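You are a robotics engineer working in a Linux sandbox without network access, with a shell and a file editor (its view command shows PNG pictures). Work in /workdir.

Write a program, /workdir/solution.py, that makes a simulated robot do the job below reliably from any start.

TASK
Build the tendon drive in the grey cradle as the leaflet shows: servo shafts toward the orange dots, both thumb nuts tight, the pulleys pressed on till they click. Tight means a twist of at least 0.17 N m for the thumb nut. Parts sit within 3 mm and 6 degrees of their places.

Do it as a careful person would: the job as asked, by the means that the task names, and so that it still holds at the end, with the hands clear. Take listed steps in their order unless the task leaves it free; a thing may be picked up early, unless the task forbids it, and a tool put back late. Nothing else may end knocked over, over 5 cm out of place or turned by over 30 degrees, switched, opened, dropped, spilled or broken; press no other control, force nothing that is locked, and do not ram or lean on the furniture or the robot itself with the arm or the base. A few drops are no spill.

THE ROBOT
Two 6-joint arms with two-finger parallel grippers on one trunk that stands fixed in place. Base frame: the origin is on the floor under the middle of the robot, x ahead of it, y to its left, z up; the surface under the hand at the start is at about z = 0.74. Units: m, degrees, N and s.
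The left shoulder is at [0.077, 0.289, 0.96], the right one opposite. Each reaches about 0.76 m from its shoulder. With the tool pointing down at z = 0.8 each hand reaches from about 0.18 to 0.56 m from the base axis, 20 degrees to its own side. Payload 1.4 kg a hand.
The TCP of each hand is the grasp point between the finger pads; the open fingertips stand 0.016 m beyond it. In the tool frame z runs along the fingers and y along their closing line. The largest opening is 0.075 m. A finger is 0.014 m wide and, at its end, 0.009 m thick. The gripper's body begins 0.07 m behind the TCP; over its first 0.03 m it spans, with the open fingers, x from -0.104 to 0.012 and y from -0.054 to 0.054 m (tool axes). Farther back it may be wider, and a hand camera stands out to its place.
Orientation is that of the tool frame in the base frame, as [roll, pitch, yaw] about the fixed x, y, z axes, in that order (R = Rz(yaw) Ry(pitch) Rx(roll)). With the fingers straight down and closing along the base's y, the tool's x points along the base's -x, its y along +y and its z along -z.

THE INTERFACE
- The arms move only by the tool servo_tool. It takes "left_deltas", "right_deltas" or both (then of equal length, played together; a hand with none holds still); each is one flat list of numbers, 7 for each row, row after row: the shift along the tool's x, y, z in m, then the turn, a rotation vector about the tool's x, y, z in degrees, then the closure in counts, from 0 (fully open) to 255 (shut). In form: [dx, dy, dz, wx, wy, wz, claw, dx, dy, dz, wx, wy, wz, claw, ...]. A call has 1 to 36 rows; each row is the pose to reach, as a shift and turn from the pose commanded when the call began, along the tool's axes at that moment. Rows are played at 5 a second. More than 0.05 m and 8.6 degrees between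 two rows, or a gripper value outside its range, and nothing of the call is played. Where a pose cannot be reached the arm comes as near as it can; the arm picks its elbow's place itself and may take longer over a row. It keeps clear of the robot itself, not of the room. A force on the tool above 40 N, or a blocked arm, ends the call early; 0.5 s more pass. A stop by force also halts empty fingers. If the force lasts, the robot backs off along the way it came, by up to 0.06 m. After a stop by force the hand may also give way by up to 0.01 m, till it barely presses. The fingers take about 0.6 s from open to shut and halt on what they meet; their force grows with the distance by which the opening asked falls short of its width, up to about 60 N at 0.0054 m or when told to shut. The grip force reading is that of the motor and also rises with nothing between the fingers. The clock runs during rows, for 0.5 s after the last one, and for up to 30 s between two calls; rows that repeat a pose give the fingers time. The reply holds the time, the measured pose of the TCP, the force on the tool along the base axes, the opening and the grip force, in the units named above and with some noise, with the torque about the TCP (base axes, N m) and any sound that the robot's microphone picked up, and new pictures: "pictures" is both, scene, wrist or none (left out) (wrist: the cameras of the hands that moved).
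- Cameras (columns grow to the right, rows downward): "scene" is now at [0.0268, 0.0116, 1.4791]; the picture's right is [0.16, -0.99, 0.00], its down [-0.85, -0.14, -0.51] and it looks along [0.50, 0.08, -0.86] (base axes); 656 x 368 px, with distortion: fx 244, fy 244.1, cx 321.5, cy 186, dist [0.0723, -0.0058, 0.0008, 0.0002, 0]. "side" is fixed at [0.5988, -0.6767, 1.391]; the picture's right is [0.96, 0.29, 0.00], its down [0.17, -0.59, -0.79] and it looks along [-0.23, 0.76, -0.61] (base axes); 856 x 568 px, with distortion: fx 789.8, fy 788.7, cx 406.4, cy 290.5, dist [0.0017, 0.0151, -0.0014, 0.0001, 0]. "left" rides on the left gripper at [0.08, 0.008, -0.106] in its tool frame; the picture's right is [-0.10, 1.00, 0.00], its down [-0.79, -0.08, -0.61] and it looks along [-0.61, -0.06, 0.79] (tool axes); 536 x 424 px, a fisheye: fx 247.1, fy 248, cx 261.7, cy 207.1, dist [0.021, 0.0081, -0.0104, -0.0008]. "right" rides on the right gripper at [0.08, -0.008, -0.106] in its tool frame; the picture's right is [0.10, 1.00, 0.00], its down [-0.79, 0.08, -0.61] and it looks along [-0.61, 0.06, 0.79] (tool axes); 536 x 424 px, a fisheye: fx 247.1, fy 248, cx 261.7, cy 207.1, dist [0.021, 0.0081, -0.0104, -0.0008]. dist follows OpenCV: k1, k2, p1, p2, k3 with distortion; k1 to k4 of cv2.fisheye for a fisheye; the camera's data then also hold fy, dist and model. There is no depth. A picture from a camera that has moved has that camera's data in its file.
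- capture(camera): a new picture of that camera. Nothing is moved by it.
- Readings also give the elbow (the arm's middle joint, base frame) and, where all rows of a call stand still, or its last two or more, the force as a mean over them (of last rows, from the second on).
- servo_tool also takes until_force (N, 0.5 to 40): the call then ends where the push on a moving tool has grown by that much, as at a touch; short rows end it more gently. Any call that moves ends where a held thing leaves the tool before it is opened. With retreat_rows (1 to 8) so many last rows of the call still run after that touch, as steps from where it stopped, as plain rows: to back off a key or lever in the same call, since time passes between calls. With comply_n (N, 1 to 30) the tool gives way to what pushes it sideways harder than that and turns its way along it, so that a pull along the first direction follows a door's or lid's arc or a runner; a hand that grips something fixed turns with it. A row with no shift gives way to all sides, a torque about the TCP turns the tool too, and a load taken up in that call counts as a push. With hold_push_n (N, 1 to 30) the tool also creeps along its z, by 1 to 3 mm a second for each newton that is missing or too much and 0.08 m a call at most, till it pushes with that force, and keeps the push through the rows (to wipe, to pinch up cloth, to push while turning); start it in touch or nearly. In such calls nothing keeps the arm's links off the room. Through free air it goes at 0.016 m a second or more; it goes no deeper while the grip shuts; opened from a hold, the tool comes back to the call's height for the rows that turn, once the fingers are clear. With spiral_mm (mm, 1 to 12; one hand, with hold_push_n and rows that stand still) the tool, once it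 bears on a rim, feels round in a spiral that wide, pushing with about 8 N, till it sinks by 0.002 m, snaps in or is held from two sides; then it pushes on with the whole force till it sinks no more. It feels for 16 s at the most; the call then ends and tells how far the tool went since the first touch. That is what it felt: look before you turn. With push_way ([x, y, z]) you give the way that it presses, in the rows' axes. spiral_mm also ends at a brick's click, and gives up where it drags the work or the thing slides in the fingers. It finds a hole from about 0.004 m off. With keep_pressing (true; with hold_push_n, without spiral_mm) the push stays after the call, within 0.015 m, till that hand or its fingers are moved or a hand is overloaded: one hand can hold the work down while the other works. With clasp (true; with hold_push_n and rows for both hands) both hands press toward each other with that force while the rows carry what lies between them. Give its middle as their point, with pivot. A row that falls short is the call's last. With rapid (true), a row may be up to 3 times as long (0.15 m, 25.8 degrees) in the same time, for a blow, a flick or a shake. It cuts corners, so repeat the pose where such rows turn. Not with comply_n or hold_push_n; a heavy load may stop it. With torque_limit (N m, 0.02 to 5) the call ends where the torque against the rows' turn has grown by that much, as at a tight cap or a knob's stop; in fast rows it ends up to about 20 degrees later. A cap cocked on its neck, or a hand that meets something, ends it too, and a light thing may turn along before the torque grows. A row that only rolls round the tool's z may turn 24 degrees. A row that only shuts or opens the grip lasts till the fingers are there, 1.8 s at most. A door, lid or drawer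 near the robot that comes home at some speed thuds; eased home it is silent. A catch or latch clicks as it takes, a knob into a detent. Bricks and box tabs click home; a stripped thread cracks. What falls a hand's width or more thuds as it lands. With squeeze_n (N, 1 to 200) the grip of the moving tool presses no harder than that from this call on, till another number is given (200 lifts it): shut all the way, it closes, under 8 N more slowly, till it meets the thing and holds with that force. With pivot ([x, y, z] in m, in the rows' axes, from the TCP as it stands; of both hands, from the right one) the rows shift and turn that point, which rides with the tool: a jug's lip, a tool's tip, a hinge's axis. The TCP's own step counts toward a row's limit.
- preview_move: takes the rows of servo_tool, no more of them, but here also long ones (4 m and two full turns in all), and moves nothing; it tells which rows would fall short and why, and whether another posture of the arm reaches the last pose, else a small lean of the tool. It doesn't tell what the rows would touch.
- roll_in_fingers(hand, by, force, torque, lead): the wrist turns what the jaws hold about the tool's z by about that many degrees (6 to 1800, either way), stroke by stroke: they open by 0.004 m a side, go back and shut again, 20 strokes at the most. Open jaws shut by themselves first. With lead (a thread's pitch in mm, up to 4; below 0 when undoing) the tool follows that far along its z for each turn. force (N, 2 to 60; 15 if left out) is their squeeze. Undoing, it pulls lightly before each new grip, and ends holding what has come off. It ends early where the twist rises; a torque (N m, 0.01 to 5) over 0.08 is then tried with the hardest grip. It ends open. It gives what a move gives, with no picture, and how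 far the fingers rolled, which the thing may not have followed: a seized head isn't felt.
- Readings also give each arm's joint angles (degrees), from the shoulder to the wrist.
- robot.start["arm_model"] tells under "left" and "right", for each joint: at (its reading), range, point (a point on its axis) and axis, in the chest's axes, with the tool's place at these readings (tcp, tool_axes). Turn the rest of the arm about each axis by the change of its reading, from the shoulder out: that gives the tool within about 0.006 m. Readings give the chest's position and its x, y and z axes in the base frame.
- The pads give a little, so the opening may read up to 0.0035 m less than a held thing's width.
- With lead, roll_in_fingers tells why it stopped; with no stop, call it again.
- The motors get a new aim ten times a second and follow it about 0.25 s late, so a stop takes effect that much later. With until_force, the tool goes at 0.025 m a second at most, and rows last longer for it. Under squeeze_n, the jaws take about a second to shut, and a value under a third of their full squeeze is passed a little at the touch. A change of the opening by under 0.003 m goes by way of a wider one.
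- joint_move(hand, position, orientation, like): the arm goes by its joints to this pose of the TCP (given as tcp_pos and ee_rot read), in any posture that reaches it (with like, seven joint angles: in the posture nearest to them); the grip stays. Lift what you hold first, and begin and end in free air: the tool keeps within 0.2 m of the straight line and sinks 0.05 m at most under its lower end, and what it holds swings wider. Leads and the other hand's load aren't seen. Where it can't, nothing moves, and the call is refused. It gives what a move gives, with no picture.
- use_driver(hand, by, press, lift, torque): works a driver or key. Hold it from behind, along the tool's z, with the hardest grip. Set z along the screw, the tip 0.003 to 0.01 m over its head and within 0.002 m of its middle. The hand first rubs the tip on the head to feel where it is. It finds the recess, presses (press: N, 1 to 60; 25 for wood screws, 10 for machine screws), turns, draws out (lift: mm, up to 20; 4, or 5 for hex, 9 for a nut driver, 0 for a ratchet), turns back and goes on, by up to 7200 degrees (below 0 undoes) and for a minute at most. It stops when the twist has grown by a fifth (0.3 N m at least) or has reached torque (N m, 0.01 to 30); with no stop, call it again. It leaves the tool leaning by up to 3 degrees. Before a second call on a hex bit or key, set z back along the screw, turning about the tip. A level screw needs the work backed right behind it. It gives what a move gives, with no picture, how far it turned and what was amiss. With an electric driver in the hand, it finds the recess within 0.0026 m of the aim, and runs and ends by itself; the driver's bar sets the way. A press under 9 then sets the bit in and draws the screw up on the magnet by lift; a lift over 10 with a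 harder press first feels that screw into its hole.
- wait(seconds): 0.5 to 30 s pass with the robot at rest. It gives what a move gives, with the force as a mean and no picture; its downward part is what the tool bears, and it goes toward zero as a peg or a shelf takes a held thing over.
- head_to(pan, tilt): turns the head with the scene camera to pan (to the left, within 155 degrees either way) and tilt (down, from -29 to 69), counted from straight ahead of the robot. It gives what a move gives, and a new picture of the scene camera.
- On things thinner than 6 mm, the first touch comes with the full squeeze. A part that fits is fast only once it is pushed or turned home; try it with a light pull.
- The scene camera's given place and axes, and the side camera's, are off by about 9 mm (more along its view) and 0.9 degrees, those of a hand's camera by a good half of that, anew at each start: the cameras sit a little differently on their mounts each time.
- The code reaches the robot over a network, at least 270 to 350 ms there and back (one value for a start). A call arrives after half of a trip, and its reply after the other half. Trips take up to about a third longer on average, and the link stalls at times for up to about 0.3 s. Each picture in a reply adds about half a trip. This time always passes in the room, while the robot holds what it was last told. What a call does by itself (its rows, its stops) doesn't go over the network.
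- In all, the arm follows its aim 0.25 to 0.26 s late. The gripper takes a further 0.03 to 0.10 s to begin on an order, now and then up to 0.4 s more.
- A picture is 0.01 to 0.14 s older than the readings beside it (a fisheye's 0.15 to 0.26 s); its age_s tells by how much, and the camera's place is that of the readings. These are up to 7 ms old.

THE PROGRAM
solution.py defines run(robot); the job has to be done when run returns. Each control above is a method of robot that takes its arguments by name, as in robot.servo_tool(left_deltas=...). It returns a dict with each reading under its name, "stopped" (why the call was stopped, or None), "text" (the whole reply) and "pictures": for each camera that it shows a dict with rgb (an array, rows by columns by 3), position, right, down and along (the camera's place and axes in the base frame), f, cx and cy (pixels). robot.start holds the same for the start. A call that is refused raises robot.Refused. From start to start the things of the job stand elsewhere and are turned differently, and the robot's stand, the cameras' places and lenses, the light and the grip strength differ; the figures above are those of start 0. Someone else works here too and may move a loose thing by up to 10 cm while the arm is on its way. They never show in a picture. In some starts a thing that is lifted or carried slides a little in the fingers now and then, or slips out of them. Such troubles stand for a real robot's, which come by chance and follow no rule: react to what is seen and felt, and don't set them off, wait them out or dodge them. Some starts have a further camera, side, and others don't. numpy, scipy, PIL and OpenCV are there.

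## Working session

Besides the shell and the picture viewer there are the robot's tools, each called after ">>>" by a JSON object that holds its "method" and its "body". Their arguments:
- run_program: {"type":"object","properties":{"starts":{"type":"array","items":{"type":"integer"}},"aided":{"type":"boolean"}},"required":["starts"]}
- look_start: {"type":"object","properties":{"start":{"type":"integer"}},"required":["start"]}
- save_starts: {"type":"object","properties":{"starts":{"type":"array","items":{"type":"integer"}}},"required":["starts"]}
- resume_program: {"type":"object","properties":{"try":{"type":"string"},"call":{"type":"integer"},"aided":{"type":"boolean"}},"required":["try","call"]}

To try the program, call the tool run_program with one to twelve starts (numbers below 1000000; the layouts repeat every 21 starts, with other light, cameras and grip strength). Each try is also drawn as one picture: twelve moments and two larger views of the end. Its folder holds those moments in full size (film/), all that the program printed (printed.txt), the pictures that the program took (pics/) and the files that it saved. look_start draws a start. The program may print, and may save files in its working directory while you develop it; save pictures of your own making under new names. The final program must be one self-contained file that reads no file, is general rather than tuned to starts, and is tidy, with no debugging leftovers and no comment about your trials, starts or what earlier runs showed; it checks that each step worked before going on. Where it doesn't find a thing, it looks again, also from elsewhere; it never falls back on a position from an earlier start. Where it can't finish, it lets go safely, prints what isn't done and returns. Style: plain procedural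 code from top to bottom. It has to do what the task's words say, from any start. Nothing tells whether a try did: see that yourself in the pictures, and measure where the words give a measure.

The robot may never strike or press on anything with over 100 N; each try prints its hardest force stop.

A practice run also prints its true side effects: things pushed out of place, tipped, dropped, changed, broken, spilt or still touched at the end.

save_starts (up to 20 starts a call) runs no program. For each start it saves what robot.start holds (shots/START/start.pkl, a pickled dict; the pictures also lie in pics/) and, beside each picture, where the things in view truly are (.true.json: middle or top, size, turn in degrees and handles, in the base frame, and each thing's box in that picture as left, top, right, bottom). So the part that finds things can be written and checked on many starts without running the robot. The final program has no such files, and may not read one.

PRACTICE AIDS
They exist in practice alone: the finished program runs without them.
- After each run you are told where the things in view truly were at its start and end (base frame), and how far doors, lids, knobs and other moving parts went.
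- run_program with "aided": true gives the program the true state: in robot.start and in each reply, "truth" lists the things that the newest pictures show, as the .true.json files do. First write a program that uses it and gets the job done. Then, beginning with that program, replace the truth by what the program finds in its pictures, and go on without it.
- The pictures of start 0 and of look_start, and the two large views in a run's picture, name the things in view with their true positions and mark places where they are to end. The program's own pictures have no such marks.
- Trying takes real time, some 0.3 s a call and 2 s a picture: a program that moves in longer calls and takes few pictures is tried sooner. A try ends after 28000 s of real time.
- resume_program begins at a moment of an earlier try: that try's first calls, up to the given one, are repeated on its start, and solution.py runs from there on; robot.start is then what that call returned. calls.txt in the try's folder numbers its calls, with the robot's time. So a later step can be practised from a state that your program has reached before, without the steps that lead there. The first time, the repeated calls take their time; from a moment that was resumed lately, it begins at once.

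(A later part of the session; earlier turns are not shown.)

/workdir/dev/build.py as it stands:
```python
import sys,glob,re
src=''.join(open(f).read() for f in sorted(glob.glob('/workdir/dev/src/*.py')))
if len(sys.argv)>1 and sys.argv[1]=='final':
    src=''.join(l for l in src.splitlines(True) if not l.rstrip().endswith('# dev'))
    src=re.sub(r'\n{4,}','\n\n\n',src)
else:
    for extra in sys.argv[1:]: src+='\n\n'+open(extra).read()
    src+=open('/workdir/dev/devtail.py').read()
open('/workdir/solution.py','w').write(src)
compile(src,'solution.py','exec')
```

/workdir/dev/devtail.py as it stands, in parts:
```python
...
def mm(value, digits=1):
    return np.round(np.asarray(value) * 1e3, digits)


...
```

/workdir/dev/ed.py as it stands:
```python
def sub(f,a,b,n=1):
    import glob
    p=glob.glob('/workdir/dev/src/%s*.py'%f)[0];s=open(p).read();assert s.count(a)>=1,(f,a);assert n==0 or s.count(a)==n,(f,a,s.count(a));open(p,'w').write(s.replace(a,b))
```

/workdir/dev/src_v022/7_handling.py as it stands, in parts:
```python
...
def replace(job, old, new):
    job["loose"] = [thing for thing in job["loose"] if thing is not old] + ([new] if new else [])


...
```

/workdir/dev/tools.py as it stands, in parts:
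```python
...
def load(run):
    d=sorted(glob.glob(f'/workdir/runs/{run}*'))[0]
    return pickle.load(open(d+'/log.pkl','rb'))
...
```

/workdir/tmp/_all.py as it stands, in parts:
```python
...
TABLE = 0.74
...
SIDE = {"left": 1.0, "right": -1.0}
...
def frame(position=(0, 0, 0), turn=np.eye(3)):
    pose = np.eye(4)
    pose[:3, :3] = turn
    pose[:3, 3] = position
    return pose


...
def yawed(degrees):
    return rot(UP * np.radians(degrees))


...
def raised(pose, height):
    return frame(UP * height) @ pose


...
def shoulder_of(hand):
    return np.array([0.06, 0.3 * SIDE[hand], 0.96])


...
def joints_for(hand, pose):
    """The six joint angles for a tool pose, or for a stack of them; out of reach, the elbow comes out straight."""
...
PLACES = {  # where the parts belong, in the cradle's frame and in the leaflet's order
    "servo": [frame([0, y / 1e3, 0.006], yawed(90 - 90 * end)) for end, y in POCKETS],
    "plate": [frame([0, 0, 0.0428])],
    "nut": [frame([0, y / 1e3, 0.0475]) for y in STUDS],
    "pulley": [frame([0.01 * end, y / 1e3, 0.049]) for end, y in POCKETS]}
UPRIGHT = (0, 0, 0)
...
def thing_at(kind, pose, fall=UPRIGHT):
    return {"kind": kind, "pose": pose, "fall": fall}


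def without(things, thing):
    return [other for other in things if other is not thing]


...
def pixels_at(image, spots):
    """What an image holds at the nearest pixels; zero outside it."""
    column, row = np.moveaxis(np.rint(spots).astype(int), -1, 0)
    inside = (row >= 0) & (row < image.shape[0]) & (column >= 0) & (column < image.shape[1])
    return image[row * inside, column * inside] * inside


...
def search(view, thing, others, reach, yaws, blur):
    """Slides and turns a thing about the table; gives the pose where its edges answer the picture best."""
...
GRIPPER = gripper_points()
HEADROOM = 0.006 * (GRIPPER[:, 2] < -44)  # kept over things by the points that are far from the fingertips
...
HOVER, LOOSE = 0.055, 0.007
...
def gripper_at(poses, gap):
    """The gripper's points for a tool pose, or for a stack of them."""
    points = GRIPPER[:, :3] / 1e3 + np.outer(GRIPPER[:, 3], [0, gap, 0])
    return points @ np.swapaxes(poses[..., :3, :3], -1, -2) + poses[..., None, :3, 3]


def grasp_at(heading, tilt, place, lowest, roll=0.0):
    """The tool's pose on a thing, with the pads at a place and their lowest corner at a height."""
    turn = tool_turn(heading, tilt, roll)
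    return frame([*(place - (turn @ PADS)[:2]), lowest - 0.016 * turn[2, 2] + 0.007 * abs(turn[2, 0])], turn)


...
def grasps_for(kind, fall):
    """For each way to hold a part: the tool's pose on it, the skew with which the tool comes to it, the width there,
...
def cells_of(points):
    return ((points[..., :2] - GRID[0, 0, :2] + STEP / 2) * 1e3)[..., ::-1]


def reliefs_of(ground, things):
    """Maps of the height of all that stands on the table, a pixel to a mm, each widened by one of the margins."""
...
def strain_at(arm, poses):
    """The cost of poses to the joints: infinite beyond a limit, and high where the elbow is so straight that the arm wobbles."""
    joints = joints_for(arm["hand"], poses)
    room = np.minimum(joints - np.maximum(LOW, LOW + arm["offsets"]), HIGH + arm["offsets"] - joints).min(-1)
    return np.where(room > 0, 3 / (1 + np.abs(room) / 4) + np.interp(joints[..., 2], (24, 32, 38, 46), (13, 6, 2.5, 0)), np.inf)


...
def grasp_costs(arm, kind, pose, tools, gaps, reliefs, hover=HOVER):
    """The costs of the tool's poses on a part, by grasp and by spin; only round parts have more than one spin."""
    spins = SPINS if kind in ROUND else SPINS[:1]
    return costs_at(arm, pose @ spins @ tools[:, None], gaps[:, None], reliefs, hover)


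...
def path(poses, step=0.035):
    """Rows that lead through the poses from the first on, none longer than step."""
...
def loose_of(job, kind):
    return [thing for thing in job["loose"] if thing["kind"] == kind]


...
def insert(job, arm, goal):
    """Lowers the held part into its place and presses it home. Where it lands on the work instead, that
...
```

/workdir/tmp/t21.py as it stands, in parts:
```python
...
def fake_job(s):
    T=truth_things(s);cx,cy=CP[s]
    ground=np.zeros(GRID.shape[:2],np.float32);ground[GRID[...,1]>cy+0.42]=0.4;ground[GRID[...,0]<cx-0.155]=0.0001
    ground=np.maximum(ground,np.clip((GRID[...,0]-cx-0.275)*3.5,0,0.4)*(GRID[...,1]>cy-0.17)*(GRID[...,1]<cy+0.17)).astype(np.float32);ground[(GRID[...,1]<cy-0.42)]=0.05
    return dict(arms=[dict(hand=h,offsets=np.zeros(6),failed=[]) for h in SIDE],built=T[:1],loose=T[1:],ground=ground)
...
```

View /workdir/runs/026_start45/film.png

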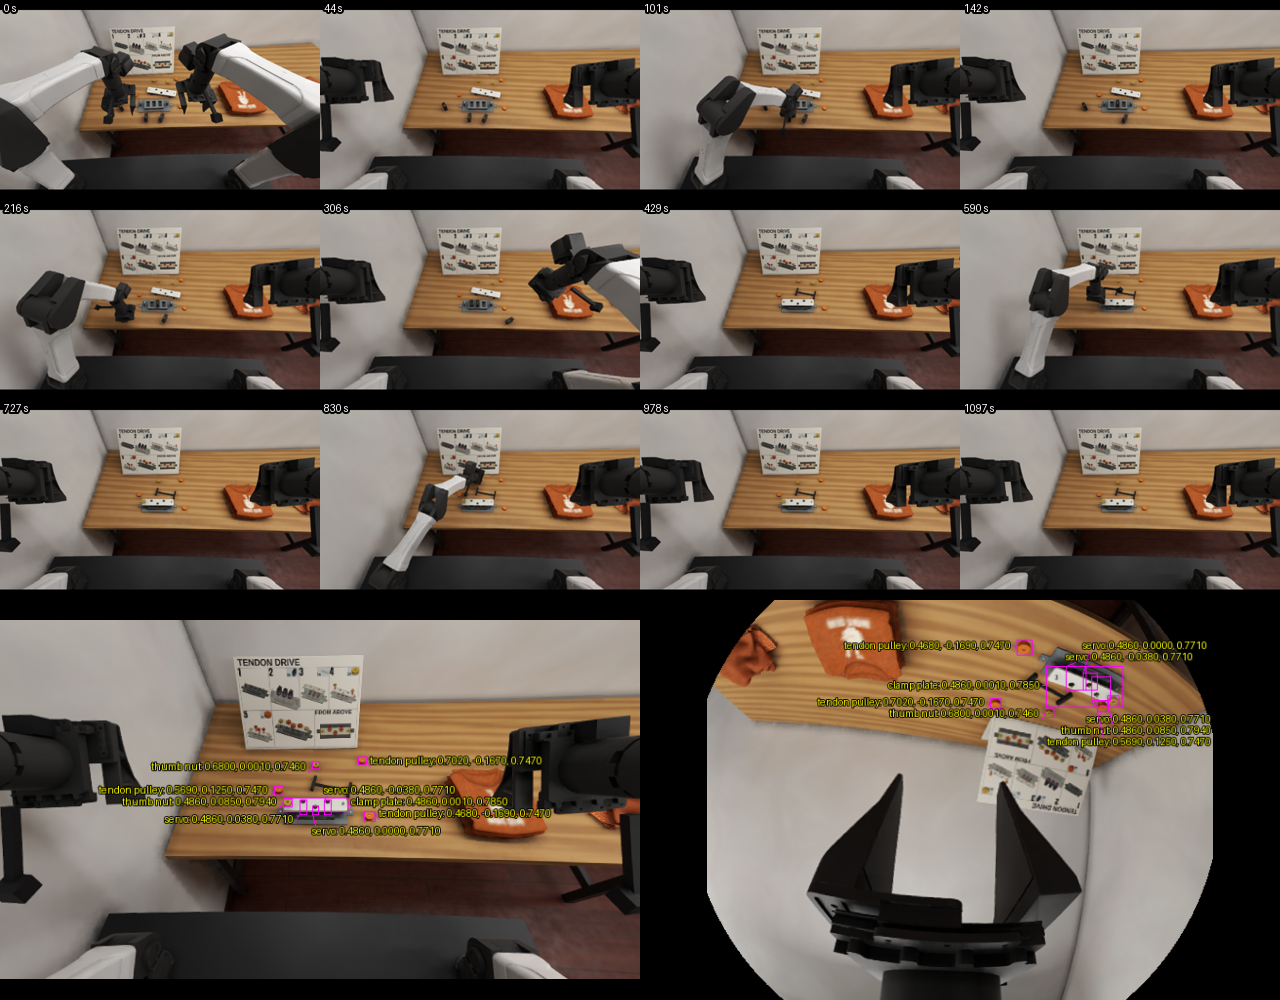

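```bash
cd /workdir; cat > tmp/t43.py <<'E'
import sys;sys.path.insert(0,'/workdir/dev');sys.path.insert(0,'/workdir/tmp')
from t21 import *
s=int(sys.argv[1]);kind=sys.argv[2]
job=fake_job(s)
for k in PLACES:
    if k==kind:break
    job['loose']=[t for t in job['loose'] if t['kind']!=k];job['built']+=[dict(thing_at(k,job['built'][0]['pose']@p),place=n) for n,p in enumerate(PLACES[k])]
th=max(loose_of(job,kind),key=lambda t:t['pose'][0,3]);th['pose']=frame(th['pose'][:3,3])
others=job['built']+without(job['loose'],th)
rels=[(o['kind'],reliefs_of(0*job['ground'],[o])[0]) for o in others]
for arm,hs in zip(job['arms'],(range(-44,-3,4),range(4,45,4))):
  for tilt,low,short in ((50,3,0),(50,6,4),(53,6,4),(55,2,2),(55,6,4),(55,8,4),(57,8,4)):
    out=[]
    for h in hs:
        p=th['pose']@frame(turn=yawed(h))@grasp_at(0,tilt,(-short/1e3,0),low/1e3)
        st=(strain_at(arm,p)+strain_at(arm,raised(p,HOVER)))/2
        if np.isinf(st): continue
        pts=gripper_at(p,0.038);hh=pts[:,2]-TABLE;hh=np.maximum(hh-HEADROOM,np.minimum(hh,0.001))
        bl=[]
        for n,r in rels:
            d=pixels_at(r,cells_of(pts))-hh
            if d.max()>=0 and pixels_at(r,cells_of(pts))[d.argmax()]>0: bl.append('%s%.0f@%.0f'%(n[:2],d.max()*1e3,GRIPPER[d.argmax(),2]))
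        out.append('%d(%.0f):%s'%(h,st,','.join(bl)))
    print(arm['hand'],tilt,low,short,' '.join(out))
E
python3 tmp/t43.py 3 nut
```

```text
left 50 3 0 
left 50 6 4 
left 53 6 4 -40(15):pu8@-132 -36(10):pu8@-132 -32(7): -28(6): -24(6): -20(7):cr17@-132 -16(9):cr17@-132 -12(14):cr17@-132
left 55 2 2 -44(13):pu15@-132 -40(7):pu15@-132 -36(5):pu15@-132 -32(4):cr7@-132 -28(3):cr7@-132 -24(3):cr7@-132 -20(4):cr7@-132 -16(5):cr25@-132 -12(7):cr25@-132 -8(11):cr25@-132
left 55 6 4 -44(10):pu14@-132 -40(6):pu14@-132 -36(4):pu14@-132 -32(3):cr6@-132 -28(2):cr6@-132 -24(2):cr6@-132 -20(3):cr24@-132 -16(3):cr24@-132 -12(5):cr24@-132 -8(8):cr24@-132,se35@-132
left 55 8 4 -44(10):pu12@-132 -40(6):pu12@-132 -36(4):pu12@-132 -32(3):cr4@-132 -28(2):cr4@-132 -24(2):cr4@-132 -20(3):cr22@-132 -16(3):cr22@-132 -12(5):cr22@-132 -8(8):cr22@-132,se33@-132
left 57 8 4 -44(4):pu15@-132 -40(2):pu15@-132 -36(1):pu15@-132 -32(1):cr7@-132 -28(1):cr7@-132 -24(1):cr7@-132 -20(1):cr25@-132 -16(1):cr25@-132 -12(2):cr25@-132 -8(3):cr25@-132,se37@-132 -4(6):cr25@-132,se37@-132
right 50 3 0 
right 50 6 4 
right 53 6 4 8(12):cr17@-132,se29@-132 12(7):cr17@-132 16(5):cr17@-132 20(4):cr17@-132 24(4): 28(4):re8@-132 32(5):re9@-116 36(6):re9@-116 40(9):re9@-116
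right 55 2 2 4(11):cr25@-132 8(6):cr25@-132 12(4):cr25@-132 16(3):cr25@-132 20(2):cr7@-132 24(2):cr7@-132 28(2):cr7@-132,re15@-132 32(2):cr7@-132,re15@-116 36(3):re15@-116 40(5):re15@-116 44(8):re15@-116
right 55 6 4 4(9):cr24@-132,se35@-132 8(5):cr24@-132,se35@-132 12(3):cr24@-132 16(2):cr24@-132 20(1):cr24@-132 24(1):cr6@-132 28(1):cr6@-132,re14@-132 32(2):cr6@-132,re14@-116 36(2):re14@-116 40(3):re14@-116 44(6):re14@-116
right 55 8 4 4(9):cr22@-132,se33@-132 8(5):cr22@-132,se33@-132 12(3):cr22@-132 16(2):cr22@-132 20(1):cr22@-132 24(1):cr4@-132 28(1):cr4@-132,re12@-132 32(2):cr4@-132,re12@-116 36(2):re12@-116 40(3):re12@-116 44(6):re12@-116
right 57 8 4 4(3):cr25@-132,se37@-132 8(2):cr25@-132,se37@-132 12(1):cr25@-132 16(0):cr25@-132 20(0):cr25@-132 24(0):cr7@-132 28(0):cr7@-132,re15@-132 32(0):cr7@-132,re15@-116 36(1):re15@-116 40(1):re15@-116 44(2):re15@-116
```

```bash
cd /workdir; for f in runs/02[3-6]*/notes.txt; do grep "MOVE\|    table\|gripped" $f | awk '/MOVE/{m=$0} /table/{t=$4} /gripped/{print t, "|", m, "|", $0; t="-"}' ; done | grep -v "^-" | grep "tilt [345][0-9]" | sed 's/ [0-9]* [0-9]*s / /g' | cut -c1-190; echo; for f in runs/02[3-6]*/notes.txt; do grep "    table" $f | awk '{print $4}'; done | sort -n | tr '\n' ' '
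```

```text
0.1 | MOVE nut [ 610. -159.] 0 right tilt 30 width 24.4 -> 0 [483. -30.] 121 cost 7.8 |   gripped 23.7 24.4 23.3 [2.  0.4 3.4]
0.2 | MOVE pulley [713. -47.] 0 right tilt 52 width 28.1 -> None [384. 104.] 70 cost 14.2 |   gripped 27.0 28.1 28.2 [ 0.4 -2.7 -1.7]
0.1 | MOVE plate [674.   7.] 22 left tilt 49/30/r8/s0 width 46.8 -> None [ 416. -312.] 0 cost 20.2 |   gripped 45.3 46.8 30.8 [-0.   0.9  2.2]
 | MOVE servo [544. 210.] -108 left tilt 30 width 19.6 -> 1 [546.   2.] -180 cost 3.3 |   gripped 19.0 19.6 31.4 [-0.7  1.  -0.6]
2.3 | MOVE nut [ 506. -104.] 0 left tilt 30 width 24.4 -> 1 [484. 132.] 81 cost 11.0 |   gripped 23.7 24.4 27.0 [-0.8  1.  -1.4]

-4.0 -3.8 -3.5 -3.2 -2.9 -2.9 -2.7 -2.7 -2.7 -2.5 -2.4 -2.3 -2.3 -2.2 -2.1 -2.1 -2.1 -2.0 -2.0 -1.6 -1.5 -1.5 -1.4 -1.3 -1.2 -1.1 -1.1 -1.1 -1.0 -1.0 -0.9 -0.9 -0.8 -0.8 -0.7 -0.6 -0.6 -0.6 -0.6 -0.6 -0.5 -0.5 -0.5 -0.5 -0.4 -0.4 -0.4 -0.4 -0.4 -0.3 -0.3 -0.3 -0.3 -0.2 -0.2 -0.1 -0.0 -0.0 0.1 0.1 0.2 0.2 0.2 0.3 0.4 0.5 0.6 0.6 1.1 1.5 1.6 2.3 2.3 2.4 2.4 2.6 2.6 2.7 3.0 3.0 3.5 3.6 9.7 
```

```bash
cd /workdir; python3 - <<'E'
import sys;sys.path.insert(0,'/workdir/dev')
from ed import sub
sub('4','''        rows += [(grasp_at(0, tilt, (-short / 1e3, 0), low / 1e3), 0, width, width + 0.014, cost, False)
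                 for tilt, low, short, cost in ((53, 2, 1, 7), (55, 2, 2, 8), (56, 3, 4, 10), (57, 5, 5, 13), (58, 8, 4, 17))]
''','''        rows += [(SPINS[0] @ frame(turn=yawed(heading)) @ grasp_at(0, tilt, (-short / 1e3, 0), low / 1e3), 0, width, width + 0.014, cost, False)
                 for tilt, low, short, cost in FAR_GRASPS for heading in (0, 5)]
'''.replace('SPINS[0] @ ',''))
sub('4','''SPINS = np''','''FAR_GRASPS = (  # for round parts at the end of the reach: tilt, the fingertips' height and how short of the middle the pads are in mm, cost
    (53, 2, 2, 7), (55, 2, 2, 8), (56, 3, 4, 10), (53, 6, 3, 11), (57, 5, 4, 13), (50, 8, 4, 14), (54, 8.5, 4, 16), (58, 8, 4, 17))
SPINS = np''')
E
cat > tmp/t44.py <<'E'
import sys;sys.path.insert(0,'/workdir/dev');sys.path.insert(0,'/workdir/tmp')
from t21 import *
for s in range(21):
  for kind in ('nut','pulley'):
    out=[]
    for dx,dy in ((0,0),(8,0),(15,0),(8,15),(8,-15),(25,0)):
        job=fake_job(s)
        for t in job['built']+job['loose']: t['pose']=frame([dx/1e3,dy/1e3,0])@t['pose']
        job['ground']=np.roll(job['ground'],(round(dx/4),round(dy/4)),(0,1))
        for k in PLACES:
            if k==kind:break
            job['loose']=[t for t in job['loose'] if t['kind']!=k];job['built']+=[dict(thing_at(k,job['built'][0]['pose']@p),place=n) for n,p in enumerate(PLACES[k])]
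        th=max(loose_of(job,kind),key=lambda t:min(np.linalg.norm(t['pose'][:3,3]-shoulder_of(h)) for h in SIDE));th['pose']=frame(th['pose'][:3,3])
        G=grasps_for(kind,UPRIGHT);rel=reliefs_of(job['ground'],job['built']+[t for t in job['loose'] if t['kind']!=kind])
        c=np.array([grasp_costs(arm,kind,th['pose'],G['approach'],G['gap'],rel)+G['cost'][:,None] for arm in job['arms']])
        a,i,j=np.unravel_index(c.argmin(),c.shape);p=th['pose']@SPINS[j]@G['pose'][i]
        out.append('%s%.0f/%.0f e%.0f (%.0f)'%('LR'[a],np.degrees(np.arcsin(-p[2,0])),1e3*(gripper_at(p,0.03)[GRIPPER[:,2]>0,2].min()-TABLE),joints_for(job['arms'][a]['hand'],p)[2],c.min()))
        if c.min()<7 and dx==0: break
    if len(out)>1: print(s,kind,mm(th['pose'][:2,3],0),' '.join(out),flush=True)
E
python3 tmp/t44.py
```

```text
3 nut [720.0, -4.0] L53/6 e32 (20) R53/6 e26 (34) L-0/3 e14 (inf) L53/6 e30 (22) R53/6 e35 (25) L-0/3 e14 (inf)
4 pulley [740.0, -59.0] R55/2 e44 (9) R56/3 e42 (12) R56/3 e35 (15) R56/3 e36 (14) R55/2 e42 (10) R58/8 e30 (26)
8 nut [766.0, 105.0] L56/3 e38 (13) L57/5 e33 (19) L58/8 e26 (29) L56/3 e33 (16) L58/8 e31 (24) L-0/3 e14 (inf)
9 pulley [743.0, 69.0] L55/2 e42 (10) L56/3 e41 (13) L56/3 e34 (16) L55/2 e38 (11) L56/3 e36 (15) L58/8 e30 (27)
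16 nut [722.0, -8.0] R56/3 e40 (13) R56/3 e31 (18) R57/5 e31 (25) L56/3 e31 (19) R56/3 e37 (14) L-0/3 e14 (inf)
18 pulley [686.0, -49.0] L-0/2 e14 (inf) L-0/2 e14 (inf) L-0/2 e14 (inf) L-0/2 e14 (inf) L-0/2 e14 (inf) L-0/2 e14 (inf)
```

```bash
cd /workdir; python3 - <<'E'
import glob,re
CP={0:(.436,0),1:(.486,.05),2:(.436,0),3:(.486,0),4:(.486,.05),5:(.436,0),6:(.385,.15),7:(.436,0),8:(.536,0),9:(.486,.05),10:(.436,.15),11:(.486,.15),12:(.486,0),13:(.385,.05),14:(.486,0),15:(.436,.05),16:(.486,0),17:(.436,.10),18:(.385,.10),19:(.385,.05),20:(.436,.10)}
for f in sorted(glob.glob('runs/02*/notes.txt')):
    L=[l for l in open(f) if 'solved' in l]
    if L:
        s=int(re.search(r'start(\d+)',f).group(1));m=re.search(r'solved \[\s*(\S+)\s+(\S+?)\s*\] (.*)',L[-1])
        print(f[5:17],s%21,round(float(m.group(1))-1e3*CP[s%21][0]),round(float(m.group(2))-1e3*CP[s%21][1]),m.group(3))
E
python3 - <<'E'
import json,glob
for s in (3,8,18):
    for f in sorted(glob.glob(f'/workdir/shots/{s}/pics/*scene*.true.json')):
        print(s,[(t['name'],t['centre']) for t in json.load(open(f))['things']])
E
ls shots
```

```text
022_start13/ 13 -6 -6 [-0.7 -0.6 -0.5  1.4  1.7 -1.1  8.2 -0.4 -0.5  1.2  2.4  1.8  2.4] worst 1.5
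022_start15/ 15 5 -9 [-1.1 -0.  -0.  -0.2 -1.8 -2.1  0.2 -0.5  0.1  0.   0.5  2.5  0.3] worst 1.2
022_start18/ 18 16 -5 [-1.2  0.7 -1.   0.4 -4.3 -0.7 -0.7 -0.7  0.3 -0.6 -1.5  1.1  1. ] worst 1.5
022_start2/n 2 -8 6 [ 1.  -0.   0.7 -0.6  3.4  3.5 -2.2  1.3 -0.1  0.3  0.5  1.3  2.2] worst 1.5
022_start6/n 6 -5 4 [ 1.3 -0.3  0.5 -0.7  2.6  1.7  0.9  1.3  0.2  0.2 -0.4  1.3 -1.2] worst 1.9
022_start7/n 7 15 -18 [-2.4  2.6 -0.4  0.1 -5.9  0.4 -1.2 -3.5  0.3 -0.1  0.7 -0.8  2.6] worst 1.7
023_start21/ 0 3 -1 [ 0.7  0.  -0.2  0.3 -0.7  0.6  0.7 -1.1  0.   0.2  0.1 -1.1  4.3] worst 1.4
023_start25/ 4 -5 6 [ 1.2 -0.   0.3 -0.2  2.4  3.3  1.4  2.  -0.3  0.2 -0.6  2.6 -2.3] worst 1.3
023_start29/ 8 9 4 [ 0.6 -0.  -0.1 -0.3 -1.1  1.6  1.2  0.8  0.3 -0.9 -1.3  1.9  3.4] worst 1.4
023_start30/ 9 -2 -2 [ 0.2 -0.5 -0.1  0.2  0.5 -1.1  0.4  0.1 -0.2  0.9 -0.1  1.4  1.5] worst 1.9
023_start33/ 12 6 -8 [-0.9  0.9 -0.5  0.8 -2.8  0.9  3.4 -1.6 -0.2  0.3  0.2 -1.   0.3] worst 1.6
023_start35/ 14 14 -37 [-3.3  4.6  1.  -2.1 -5.5  2.1  0.1 -4.8  0.4 -0.2  3.1  0.5 -4. ] worst 12.2
024_start21/ 0 3 -1 [ 0.7  0.  -0.2  0.3 -0.7  0.5  0.7 -1.1 -0.1  0.3  0.  -1.1  4.4] worst 1.4
024_start25/ 4 -5 6 [ 1.1  0.   0.5 -0.7  2.7  3.3  1.4  1.9 -0.2  0.2 -0.6  2.6 -2.4] worst 1.5
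024_start29/ 8 9 5 [ 0.6 -0.1 -0.2 -0.1 -1.3  1.7  1.2  0.9  0.2 -0.7 -1.5  1.9  3.4] worst 1.6
024_start30/ 9 -2 -2 [ 0.3 -0.5 -0.1  0.2  0.5 -1.1  0.6  0.1 -0.3  1.  -0.2  1.4  1.4] worst 1.9
024_start33/ 12 6 -8 [-1.   0.9 -0.6  0.9 -2.9  0.9  3.4 -1.5 -0.  -0.1  0.3 -0.9  0.4] worst 1.7
024_start35/ 14 15 -37 [-3.3  4.6  1.1 -2.2 -5.5  2.1  0.1 -4.8  0.6 -0.6  3.3  0.5 -4. ] worst 11.9
026_start45/ 3 5 2 [ 1.2 -1.1  0.4 -0.5  0.5 -0.4  2.6  0.9 -0.2 -0.  -1.7  1.2 -5.1] worst 2.0
026_start46/ 4 -6 7 [ 1.  -0.1  0.2 -0.2  2.5  3.4  1.3  2.1 -0.2  0.3 -0.7  2.5 -2.2] worst 1.5
026_start50/ 8 10 2 [ 0.3  0.   0.2 -0.8 -0.9  1.7  1.1  0.6  0.1 -0.6 -1.4  1.9  3.5] worst 1.1
026_start51/ 9 -2 -3 [ 0.7 -0.6  0.   0.   0.5 -1.2  1.  -0.  -0.6  1.5 -0.4  1.3  1.2] worst 2.1
026_start56/ 14 8 -33 [-4.   4.7 -0.7  1.1 -6.8  1.9 -0.1 -4.2 -0.   0.6  3.   0.4 -3.1] worst 2.9
026_start58/ 16 -6 -5 [-0.9  0.8 -0.   0.3  0.1  0.5 -3.7 -0.4  0.4  0.   2.1  1.3 -1.6] worst 1.8
3 [('servo', [0.388, -0.043, 0.765]), ('servo', [0.469, 0.207, 0.765]), ('servo', [0.393, 0.048, 0.765]), ('clamp plate', [0.584, -0.053, 0.756]), ('thumb nut', [0.676, -0.105, 0.746]), ('thumb nut', [0.695, -0.004, 0.746]), ('tendon pulley', [0.468, -0.169, 0.747]), ('tendon pulley', [0.702, -0.167, 0.747]), ('tendon pulley', [0.569, 0.125, 0.747]), ('plate rest', [0.584, -0.053, 0.747])]
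8 [('servo', [0.574, 0.263, 0.765]), ('servo', [0.627, 0.146, 0.765]), ('servo', [0.537, 0.207, 0.765]), ('clamp plate', [0.667, -0.085, 0.756]), ('thumb nut', [0.45, 0.006, 0.746]), ('thumb nut', [0.741, 0.105, 0.746]), ('tendon pulley', [0.462, -0.186, 0.747]), ('tendon pulley', [0.444, -0.068, 0.747]), ('tendon pulley', [0.424, 0.083, 0.747]), ('folded orange t-shirt', [0.566, -0.537, 0.792]), ('folded orange t-shirt', [0.566, -0.542, 0.771]), ('folded orange t-shirt', [0.566, -0.537, 0.75])]
18 [('servo', [0.325, 0.252, 0.765]), ('servo', [0.4, 0.349, 0.765]), ('servo', [0.583, 0.294, 0.765]), ('clamp plate', [0.51, 0.067, 0.756]), ('thumb nut', [0.405, -0.07, 0.746]), ('thumb nut', [0.281, 0.13, 0.746]), ('tendon pulley', [0.358, -0.153, 0.747]), ('tendon pulley', [0.661, -0.049, 0.747]), ('tendon pulley', [0.578, -0.045, 0.747]), ('folded orange t-shirt', [0.416, -0.437, 0.792]), ('folded orange t-shirt', [0.416, -0.442, 0.771]), ('folded orange t-shirt', [0.416, -0.437, 0.75]), ('plate rest', [0.51, 0.067, 0.747])]
0
1
10
11
12
13
14
15
16
17
18
19
2
20
3
4
5
6
7
8
9
```

```bash
cd /workdir; python3 dev/build.py
```

```text
(no output)
```

>>> {"method": "run_program", "body": {"starts": [66,71,72,77,60,79], "aided": true}}

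```text
start 66: the program ran to its end; ended at 1696 s after 597 calls; force stops 0; side effects: none; picture: runs/028_start66/film.png
truly, at the start (base frame, m): servo middle [0.388, -0.043, 0.765], turned 63.0 degrees; servo middle [0.469, 0.207, 0.765], turned 120.0 degrees; servo middle [0.393, 0.048, 0.765], turned 85.0 degrees; clamp plate middle [0.584, -0.053, 0.756], turned -103.0 degrees; thumb nut middle [0.676, -0.105, 0.746], turned -77.0 degrees; thumb nut middle [0.695, -0.004, 0.746], turned -34.0 degrees; tendon pulley middle [0.468, -0.169, 0.747], turned 13.0 degrees; tendon pulley middle [0.702, -0.167, 0.747], turned 69.0 degrees; tendon pulley middle [0.569, 0.125, 0.747], turned 1.0 degrees; folded orange t-shirt middle [0.516, -0.537, 0.792], turned -90.0 degrees; folded orange t-shirt middle [0.517, -0.542, 0.771], turned -89.0 degrees; folded orange t-shirt middle [0.516, -0.536, 0.75], turned -91.0 degrees; plate rest middle [0.584, -0.053, 0.747], turned -103.0 degrees
truly, at the end (base frame, m): servo middle [0.486, -0.038, 0.771], turned -90.0 degrees; servo middle [0.486, 0.038, 0.771], turned -91.0 degrees; servo middle [0.486, 0.0, 0.771], turned 90.0 degrees; clamp plate middle [0.486, 0.0, 0.785], turned -90.0 degrees; thumb nut middle [0.664, 0.006, 0.753], turned 149.0 degrees; thumb nut middle [0.486, 0.085, 0.794], turned -104.0 degrees; tendon pulley middle [0.468, -0.169, 0.747], turned 13.0 degrees; tendon pulley middle [0.373, -0.186, 0.747], turned 29.0 degrees; tendon pulley middle [0.569, 0.125, 0.747], turned 1.0 degrees
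the left arm did not get there: stopped in row 5 (left hand): the held thing left the tool; the commanded pose is now the measured one
the right arm did not get there: stopped in row 5 (right hand): the held thing left the tool; the commanded pose is now the measured one
the right arm did not get there: stopped in row 11 (right hand): the held thing left the tool; the commanded pose is now the measured one
the nut is out of the hands' reach
the nut is not where it was
the nut is not where it was
the nut is not where it was
the nut is out of the hands' reach
the nut is out of the hands' reach
the nut is out of the hands' reach
the nut is not where it was
the nut is out of the hands' reach
the nut is not where it was
Not done: 1 x nut, 3 x pulley
calls 597 sim 1695.5 real 1572 cpu 572

start 71: the program ran to its end; ended at 975 s after 385 calls; force stops 0; side effects: none; picture: runs/028_start71/film.png
truly, at the start (base frame, m): servo middle [0.574, 0.263, 0.765], turned -94.0 degrees; servo middle [0.627, 0.146, 0.765], turned -106.0 degrees; servo middle [0.537, 0.207, 0.765], turned 162.0 degrees; clamp plate middle [0.667, -0.085, 0.756], turned -85.0 degrees; thumb nut middle [0.45, 0.006, 0.746], turned -133.0 degrees; thumb nut middle [0.741, 0.105, 0.746], turned 60.0 degrees; tendon pulley middle [0.462, -0.186, 0.747], turned 66.0 degrees; tendon pulley middle [0.444, -0.068, 0.747], turned -160.0 degrees; tendon pulley middle [0.424, 0.083, 0.747], turned 24.0 degrees; folded orange t-shirt middle [0.566, -0.537, 0.792], turned -90.0 degrees; folded orange t-shirt middle [0.566, -0.542, 0.771], turned -89.0 degrees; folded orange t-shirt middle [0.566, -0.537, 0.75], turned -91.0 degrees
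truly, at the end (base frame, m): servo middle [0.536, 0.038, 0.771], turned -90.0 degrees; servo middle [0.536, -0.038, 0.771], turned -90.0 degrees; servo middle [0.536, 0.0, 0.771], turned 90.0 degrees; clamp plate middle [0.536, 0.0, 0.785], turned -90.0 degrees; thumb nut middle [0.536, 0.085, 0.794], turned 175.0 degrees; thumb nut middle [0.741, 0.105, 0.746], turned 60.0 degrees; tendon pulley middle [0.462, -0.186, 0.747], turned 66.0 degrees; tendon pulley middle [0.444, -0.068, 0.747], turned -160.0 degrees; tendon pulley middle [0.424, 0.083, 0.747], turned 24.0 degrees
the nut is out of this grasp's reach
the nut is out of this grasp's reach
the nut is out of this grasp's reach
the nut is out of this grasp's reach
the nut is out of this grasp's reach
the nut is out of this grasp's reach
the nut is out of this grasp's reach
Not done: 1 x nut, 3 x pulley
calls 385 sim 975.0 real 926 cpu 263

start 72: the program ran to its end; ended at 1300 s after 648 calls; force stops 0; side effects: none; picture: runs/028_start72/film.png
truly, at the start (base frame, m): servo middle [0.686, 0.289, 0.765], turned 113.0 degrees; servo middle [0.435, 0.229, 0.765], turned -120.0 degrees; servo middle [0.443, 0.343, 0.765], turned -39.0 degrees; clamp plate middle [0.619, 0.15, 0.756], turned -93.0 degrees; thumb nut middle [0.442, -0.204, 0.746], turned -34.0 degrees; thumb nut middle [0.505, -0.099, 0.746], turned 146.0 degrees; tendon pulley middle [0.44, -0.149, 0.747], turned -59.0 degrees; tendon pulley middle [0.407, 0.098, 0.747], turned -95.0 degrees; tendon pulley middle [0.718, 0.069, 0.747], turned -173.0 degrees; plate rest middle [0.619, 0.15, 0.747], turned -93.0 degrees
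truly, at the end (base frame, m): servo middle [0.486, 0.051, 0.771], turned 90.0 degrees; servo middle [0.486, 0.089, 0.771], turned -90.0 degrees; servo middle [0.486, 0.013, 0.771], turned -90.0 degrees; clamp plate middle [0.487, 0.05, 0.785], turned -90.0 degrees; thumb nut middle [0.486, -0.035, 0.794], turned -109.0 degrees; thumb nut middle [0.486, 0.135, 0.794], turned -110.0 degrees; tendon pulley middle [0.496, 0.013, 0.796], turned -36.0 degrees; tendon pulley middle [0.476, 0.05, 0.796], turned -115.0 degrees; tendon pulley middle [0.496, 0.089, 0.796], turned -92.0 degrees
The tendon drive is built.
calls 648 sim 1299.7 real 1173 cpu 168

start 77: the program ran to its end; ended at 284 s after 79 calls; force stops 0; side effects: none; picture: runs/028_start77/film.png
truly, at the start (base frame, m): servo middle [0.469, 0.186, 0.765], turned 13.0 degrees; servo middle [0.429, -0.13, 0.765], turned 132.0 degrees; servo middle [0.399, 0.243, 0.765], turned 77.0 degrees; clamp plate middle [0.615, -0.006, 0.756], turned -84.0 degrees; thumb nut middle [0.401, 0.029, 0.746], turned -107.0 degrees; thumb nut middle [0.62, -0.199, 0.746], turned 174.0 degrees; tendon pulley middle [0.492, -0.156, 0.747], turned -119.0 degrees; tendon pulley middle [0.552, -0.176, 0.747], turned 173.0 degrees; tendon pulley middle [0.44, -0.269, 0.747], turned 27.0 degrees; folded orange t-shirt middle [0.516, -0.537, 0.792], turned -90.0 degrees; folded orange t-shirt middle [0.517, -0.542, 0.771], turned -89.0 degrees; folded orange t-shirt middle [0.516, -0.536, 0.75], turned -91.0 degrees; plate rest middle [0.615, -0.006, 0.747], turned -84.0 degrees
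truly, at the end (base frame, m): servo middle [0.469, 0.186, 0.765], turned 13.0 degrees; servo middle [0.429, -0.13, 0.765], turned 132.0 degrees; servo middle [0.399, 0.243, 0.765], turned 77.0 degrees; clamp plate middle [0.615, -0.006, 0.756], turned -84.0 degrees; thumb nut middle [0.401, 0.029, 0.746], turned -107.0 degrees; thumb nut middle [0.62, -0.199, 0.746], turned 174.0 degrees; tendon pulley middle [0.492, -0.156, 0.747], turned -119.0 degrees; tendon pulley middle [0.552, -0.176, 0.747], turned 173.0 degrees; tendon pulley middle [0.44, -0.269, 0.747], turned 27.0 degrees
the servo is not where it was
the servo is not where it was
the servo is not where it was
the servo is not where it was
the servo is not where it was
the servo is not where it was
the servo is not where it was
Not done: 3 x servo, 1 x plate, 2 x nut, 3 x pulley
calls 79 sim 284.3 real 290 cpu 110

start 60: the program ran to its end; ended at 1563 s after 764 calls; force stops 0; side effects: none; picture: runs/028_start60/film.png
truly, at the start (base frame, m): servo middle [0.325, 0.252, 0.765], turned -5.0 degrees; servo middle [0.4, 0.349, 0.765], turned -145.0 degrees; servo middle [0.583, 0.294, 0.765], turned 161.0 degrees; clamp plate middle [0.51, 0.067, 0.756], turned -88.0 degrees; thumb nut middle [0.405, -0.07, 0.746], turned -76.0 degrees; thumb nut middle [0.281, 0.13, 0.746], turned -138.0 degrees; tendon pulley middle [0.358, -0.153, 0.747], turned -65.0 degrees; tendon pulley middle [0.661, -0.049, 0.747], turned 136.0 degrees; tendon pulley middle [0.578, -0.045, 0.747], turned -81.0 degrees; folded orange t-shirt middle [0.416, -0.437, 0.792], turned -90.0 degrees; folded orange t-shirt middle [0.416, -0.442, 0.771], turned -89.0 degrees; folded orange t-shirt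 middle [0.416, -0.437, 0.75], turned -91.0 degrees; plate rest middle [0.51, 0.067, 0.747], turned -88.0 degrees
truly, at the end (base frame, m): servo middle [0.386, 0.1, 0.771], turned 90.0 degrees; servo middle [0.386, 0.138, 0.771], turned -90.0 degrees; servo middle [0.386, 0.062, 0.771], turned -90.0 degrees; clamp plate middle [0.386, 0.1, 0.785], turned -90.0 degrees; thumb nut middle [0.386, 0.185, 0.794], turned 155.0 degrees; thumb nut middle [0.386, 0.015, 0.794], turned -167.0 degrees; tendon pulley middle [0.376, 0.1, 0.796], turned 144.0 degrees; tendon pulley middle [0.396, 0.138, 0.796], turned 74.0 degrees; tendon pulley middle [0.396, 0.062, 0.796], turned -19.0 degrees; folded orange t-shirt middle [0.416, -0.437, 0.792], turned -90.0 degrees; folded orange t-shirt middle [0.416, -0.442, 0.771], turned -89.0 degrees; folded orange t-shirt middle [0.416, -0.437, 0.75], turned -91.0 degrees
the pulley does not sit in its place
the pulley does not go in
The tendon drive is built.
calls 764 sim 1562.4 real 1470 cpu 180

start 79: the program ran to its end; ended at 1187 s after 573 calls; force stops 0; side effects: none; picture: runs/028_start79/film.png
truly, at the start (base frame, m): servo middle [0.487, 0.162, 0.765], turned 69.0 degrees; servo middle [0.662, 0.173, 0.765], turned -173.0 degrees; servo middle [0.555, 0.226, 0.765], turned -12.0 degrees; clamp plate middle [0.621, -0.09, 0.756], turned -90.0 degrees; thumb nut middle [0.697, -0.007, 0.746], turned 20.0 degrees; thumb nut middle [0.405, -0.101, 0.746], turned 53.0 degrees; tendon pulley middle [0.516, -0.313, 0.747], turned -51.0 degrees; tendon pulley middle [0.395, -0.198, 0.747], turned 40.0 degrees; tendon pulley middle [0.387, 0.002, 0.747], turned 173.0 degrees; plate rest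 middle [0.621, -0.09, 0.747], turned -90.0 degrees
truly, at the end (base frame, m): servo middle [0.486, 0.001, 0.771], turned 90.0 degrees; servo middle [0.486, -0.038, 0.771], turned -91.0 degrees; servo middle [0.486, 0.039, 0.771], turned -90.0 degrees; clamp plate middle [0.487, 0.0, 0.785], turned -90.0 degrees; thumb nut middle [0.486, 0.085, 0.794], turned 124.0 degrees; thumb nut middle [0.486, -0.085, 0.794], turned 27.0 degrees; tendon pulley middle [0.476, 0.001, 0.796], turned 167.0 degrees; tendon pulley middle [0.496, -0.038, 0.796], turned 88.0 degrees; tendon pulley middle [0.496, 0.039, 0.796], turned 1.0 degrees
The tendon drive is built.
calls 573 sim 1186.6 real 1068 cpu 172
```

```bash
cd /workdir; cut -c1-220 runs/028_start77/notes.txt | head -50
```

```text
7 18s left cradle 0.92 [12.4  7.7 -6.9]
7 18s   solved [521.2   1.4] [ 0.1  0.1  0.1 -0.5 -6.   1.9 -0.1  0.   0.  -0.  -0.  -0.  -0. ] worst 0.4
9 27s left cradle 0.86 [ 2.5  0.1 -0.6]
9 27s   solved [521.1   1.7] [ 0.7  0.2 -0.2 -0.1 -6.2  2.2  0.5 -0.  -0.  -0.   0.  -0.  -0. ] worst 1.3
12 38s left cradle 0.93 [-0.6  0.2  1.3]
12 38s   solved [520.4   1.2] [ 0.7  0.2 -0.1 -0.1 -6.1  2.   0.5 -0.   0.   0.  -0.   0.   0. ] worst 1.8
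16 54s right cradle 0.89 [-30.4  15.7   4.9]
16 54s   solved [495.7 -31.5] [-3.5  4.5 -0.5  0.5 -6.4  2.   0.5 -4.1  0.5 -0.7  3.7  0.6 -3.5] worst 1.8
18 63s right cradle 0.91 [-0.9 -0.8  0.8]
18 63s   solved [495.4 -31.9] [-3.6  4.6 -0.5  0.6 -6.4  2.   0.5 -4.1  0.3 -0.3  3.4  0.5 -3.4] worst 1.8
21 75s right cradle 0.94 [ 1.  -0.5  0.1]
21 75s   solved [495. -32.] [-3.7  4.6 -0.6  0.7 -6.5  2.   0.4 -4.1  0.3 -0.2  3.4  0.5 -3.3] worst 1.8
23 85s CHECKPOINT servo
24 86s survey [('pl', 629.0, -9.0, 0.98), ('re', 629.0, -9.0, 0), ('se', 430.0, -121.0, 0.9), ('se', 428.0, 260.0, 0.89), ('se', 494.0, 196.0, 0.75), ('pu', 430.0, -264.0, 0.97), ('pu', 492.0, -152.0, 0.89), ('pu', 554.0
24 86s MOVE servo [ 430. -121.] -141 right tilt 15 width 19.6 -> 1 [495. -32.] 176 cost 1.8
26 98s     lies [0.27, 0.38, 0.34, 0.27, 0.18, 0.44]
26 98s   inspect 0.44 [ -0.4 -34.5  -6.4] 156 (0, -156, 0)
26 98s SETBACK the servo is not where it was
31 115s CHECKPOINT servo
32 116s survey [('pl', 629.0, -9.0, 0.98), ('re', 629.0, -9.0, 0), ('se', 430.0, -121.0, 0.9), ('se', 428.0, 260.0, 0.89), ('se', 494.0, 196.0, 0.75), ('pu', 430.0, -264.0, 0.98), ('pu', 492.0, -152.0, 0.89), ('pu', 554.
32 116s MOVE servo [ 430. -121.] -141 right tilt 15 width 19.6 -> 1 [495. -32.] 176 cost 1.8
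34 128s     lies [0.21, 0.35, 0.39, 0.25, 0.28, 0.42]
34 128s   inspect 0.42 [ -0.6 -34.7  -6.4] 156 (0, -156, 0)
34 128s SETBACK the servo is not where it was
39 145s CHECKPOINT servo
40 146s survey [('pl', 629.0, -9.0, 0.98), ('re', 629.0, -9.0, 0), ('se', 430.0, -121.0, 0.9), ('se', 427.0, 260.0, 0.89), ('se', 494.0, 196.0, 0.74), ('pu', 430.0, -264.0, 0.98), ('pu', 492.0, -152.0, 0.9), ('pu', 555.0
40 146s MOVE servo [ 430. -121.] -141 right tilt 15 width 19.6 -> 1 [495. -32.] 176 cost 1.8
42 157s     lies [0.24, 0.36, 0.4, 0.3, 0.3, 0.44]
42 157s   inspect 0.44 [ -0.8 -34.8  -6.4] 156 (0, -156, 0)
42 157s SETBACK the servo is not where it was
47 173s CHECKPOINT servo
48 174s survey [('pl', 629.0, -9.0, 0.98), ('re', 629.0, -9.0, 0), ('se', 430.0, -121.0, 0.9), ('se', 428.0, 260.0, 0.88), ('se', 494.0, 196.0, 0.75), ('pu', 430.0, -264.0, 0.98), ('pu', 492.0, -152.0, 0.9), ('pu', 554.0
48 174s MOVE servo [ 430. -121.] -141 right tilt 15 width 19.6 -> 1 [495. -32.] 176 cost 1.8
50 184s     lies [0.25, 0.4, 0.41, 0.15, 0.28, 0.41]
50 184s   inspect 0.41 [  1.9 -30.8   0.1] 75 (0, -75, 0)
50 184s SETBACK the servo is not where it was
55 201s CHECKPOINT servo
56 202s survey [('pl', 629.0, -9.0, 0.98), ('re', 629.0, -9.0, 0), ('se', 430.0, -121.0, 0.9), ('se', 428.0, 260.0, 0.89), ('se', 494.0, 196.0, 0.75), ('pu', 430.0, -264.0, 0.98), ('pu', 492.0, -152.0, 0.89), ('pu', 554.
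56 202s MOVE servo [ 430. -121.] -141 right tilt 15 width 19.6 -> 1 [495. -32.] 176 cost 1.8
58 212s     lies [0.26, 0.34, 0.4, 0.29, 0.29, 0.41]
58 212s   inspect 0.41 [ -0.6 -35.1  -6.4] 156 (0, -156, 0)
58 212s SETBACK the servo is not where it was
63 229s CHECKPOINT servo
64 230s survey [('pl', 629.0, -9.0, 0.98), ('re', 629.0, -9.0, 0), ('se', 430.0, -121.0, 0.9), ('se', 427.0, 260.0, 0.89), ('se', 494.0, 196.0, 0.73), ('pu', 430.0, -264.0, 0.98), ('pu', 492.0, -152.0, 0.89), ('pu', 554.
64 230s MOVE servo [ 430. -121.] -141 right tilt 15 width 19.6 -> 1 [495. -32.] 176 cost 1.8
66 240s     lies [0.24, 0.41, 0.41, 0.3, 0.28, 0.42]
66 240s   inspect 0.42 [ -0.5 -35.   -6.4] 156 (0, -156, 0)
66 240s SETBACK the servo is not where it was
71 255s CHECKPOINT servo
72 256s survey [('pl', 629.0, -9.0, 0.98), ('re', 629.0, -9.0, 0), ('se', 428.0, 260.0, 0.91), ('se', 430.0, -121.0, 0.91), ('se', 494.0, 196.0, 0.77), ('pu', 430.0, -264.0, 0.98), ('pu', 492.0, -152.0, 0.89), ('pu', 554
```

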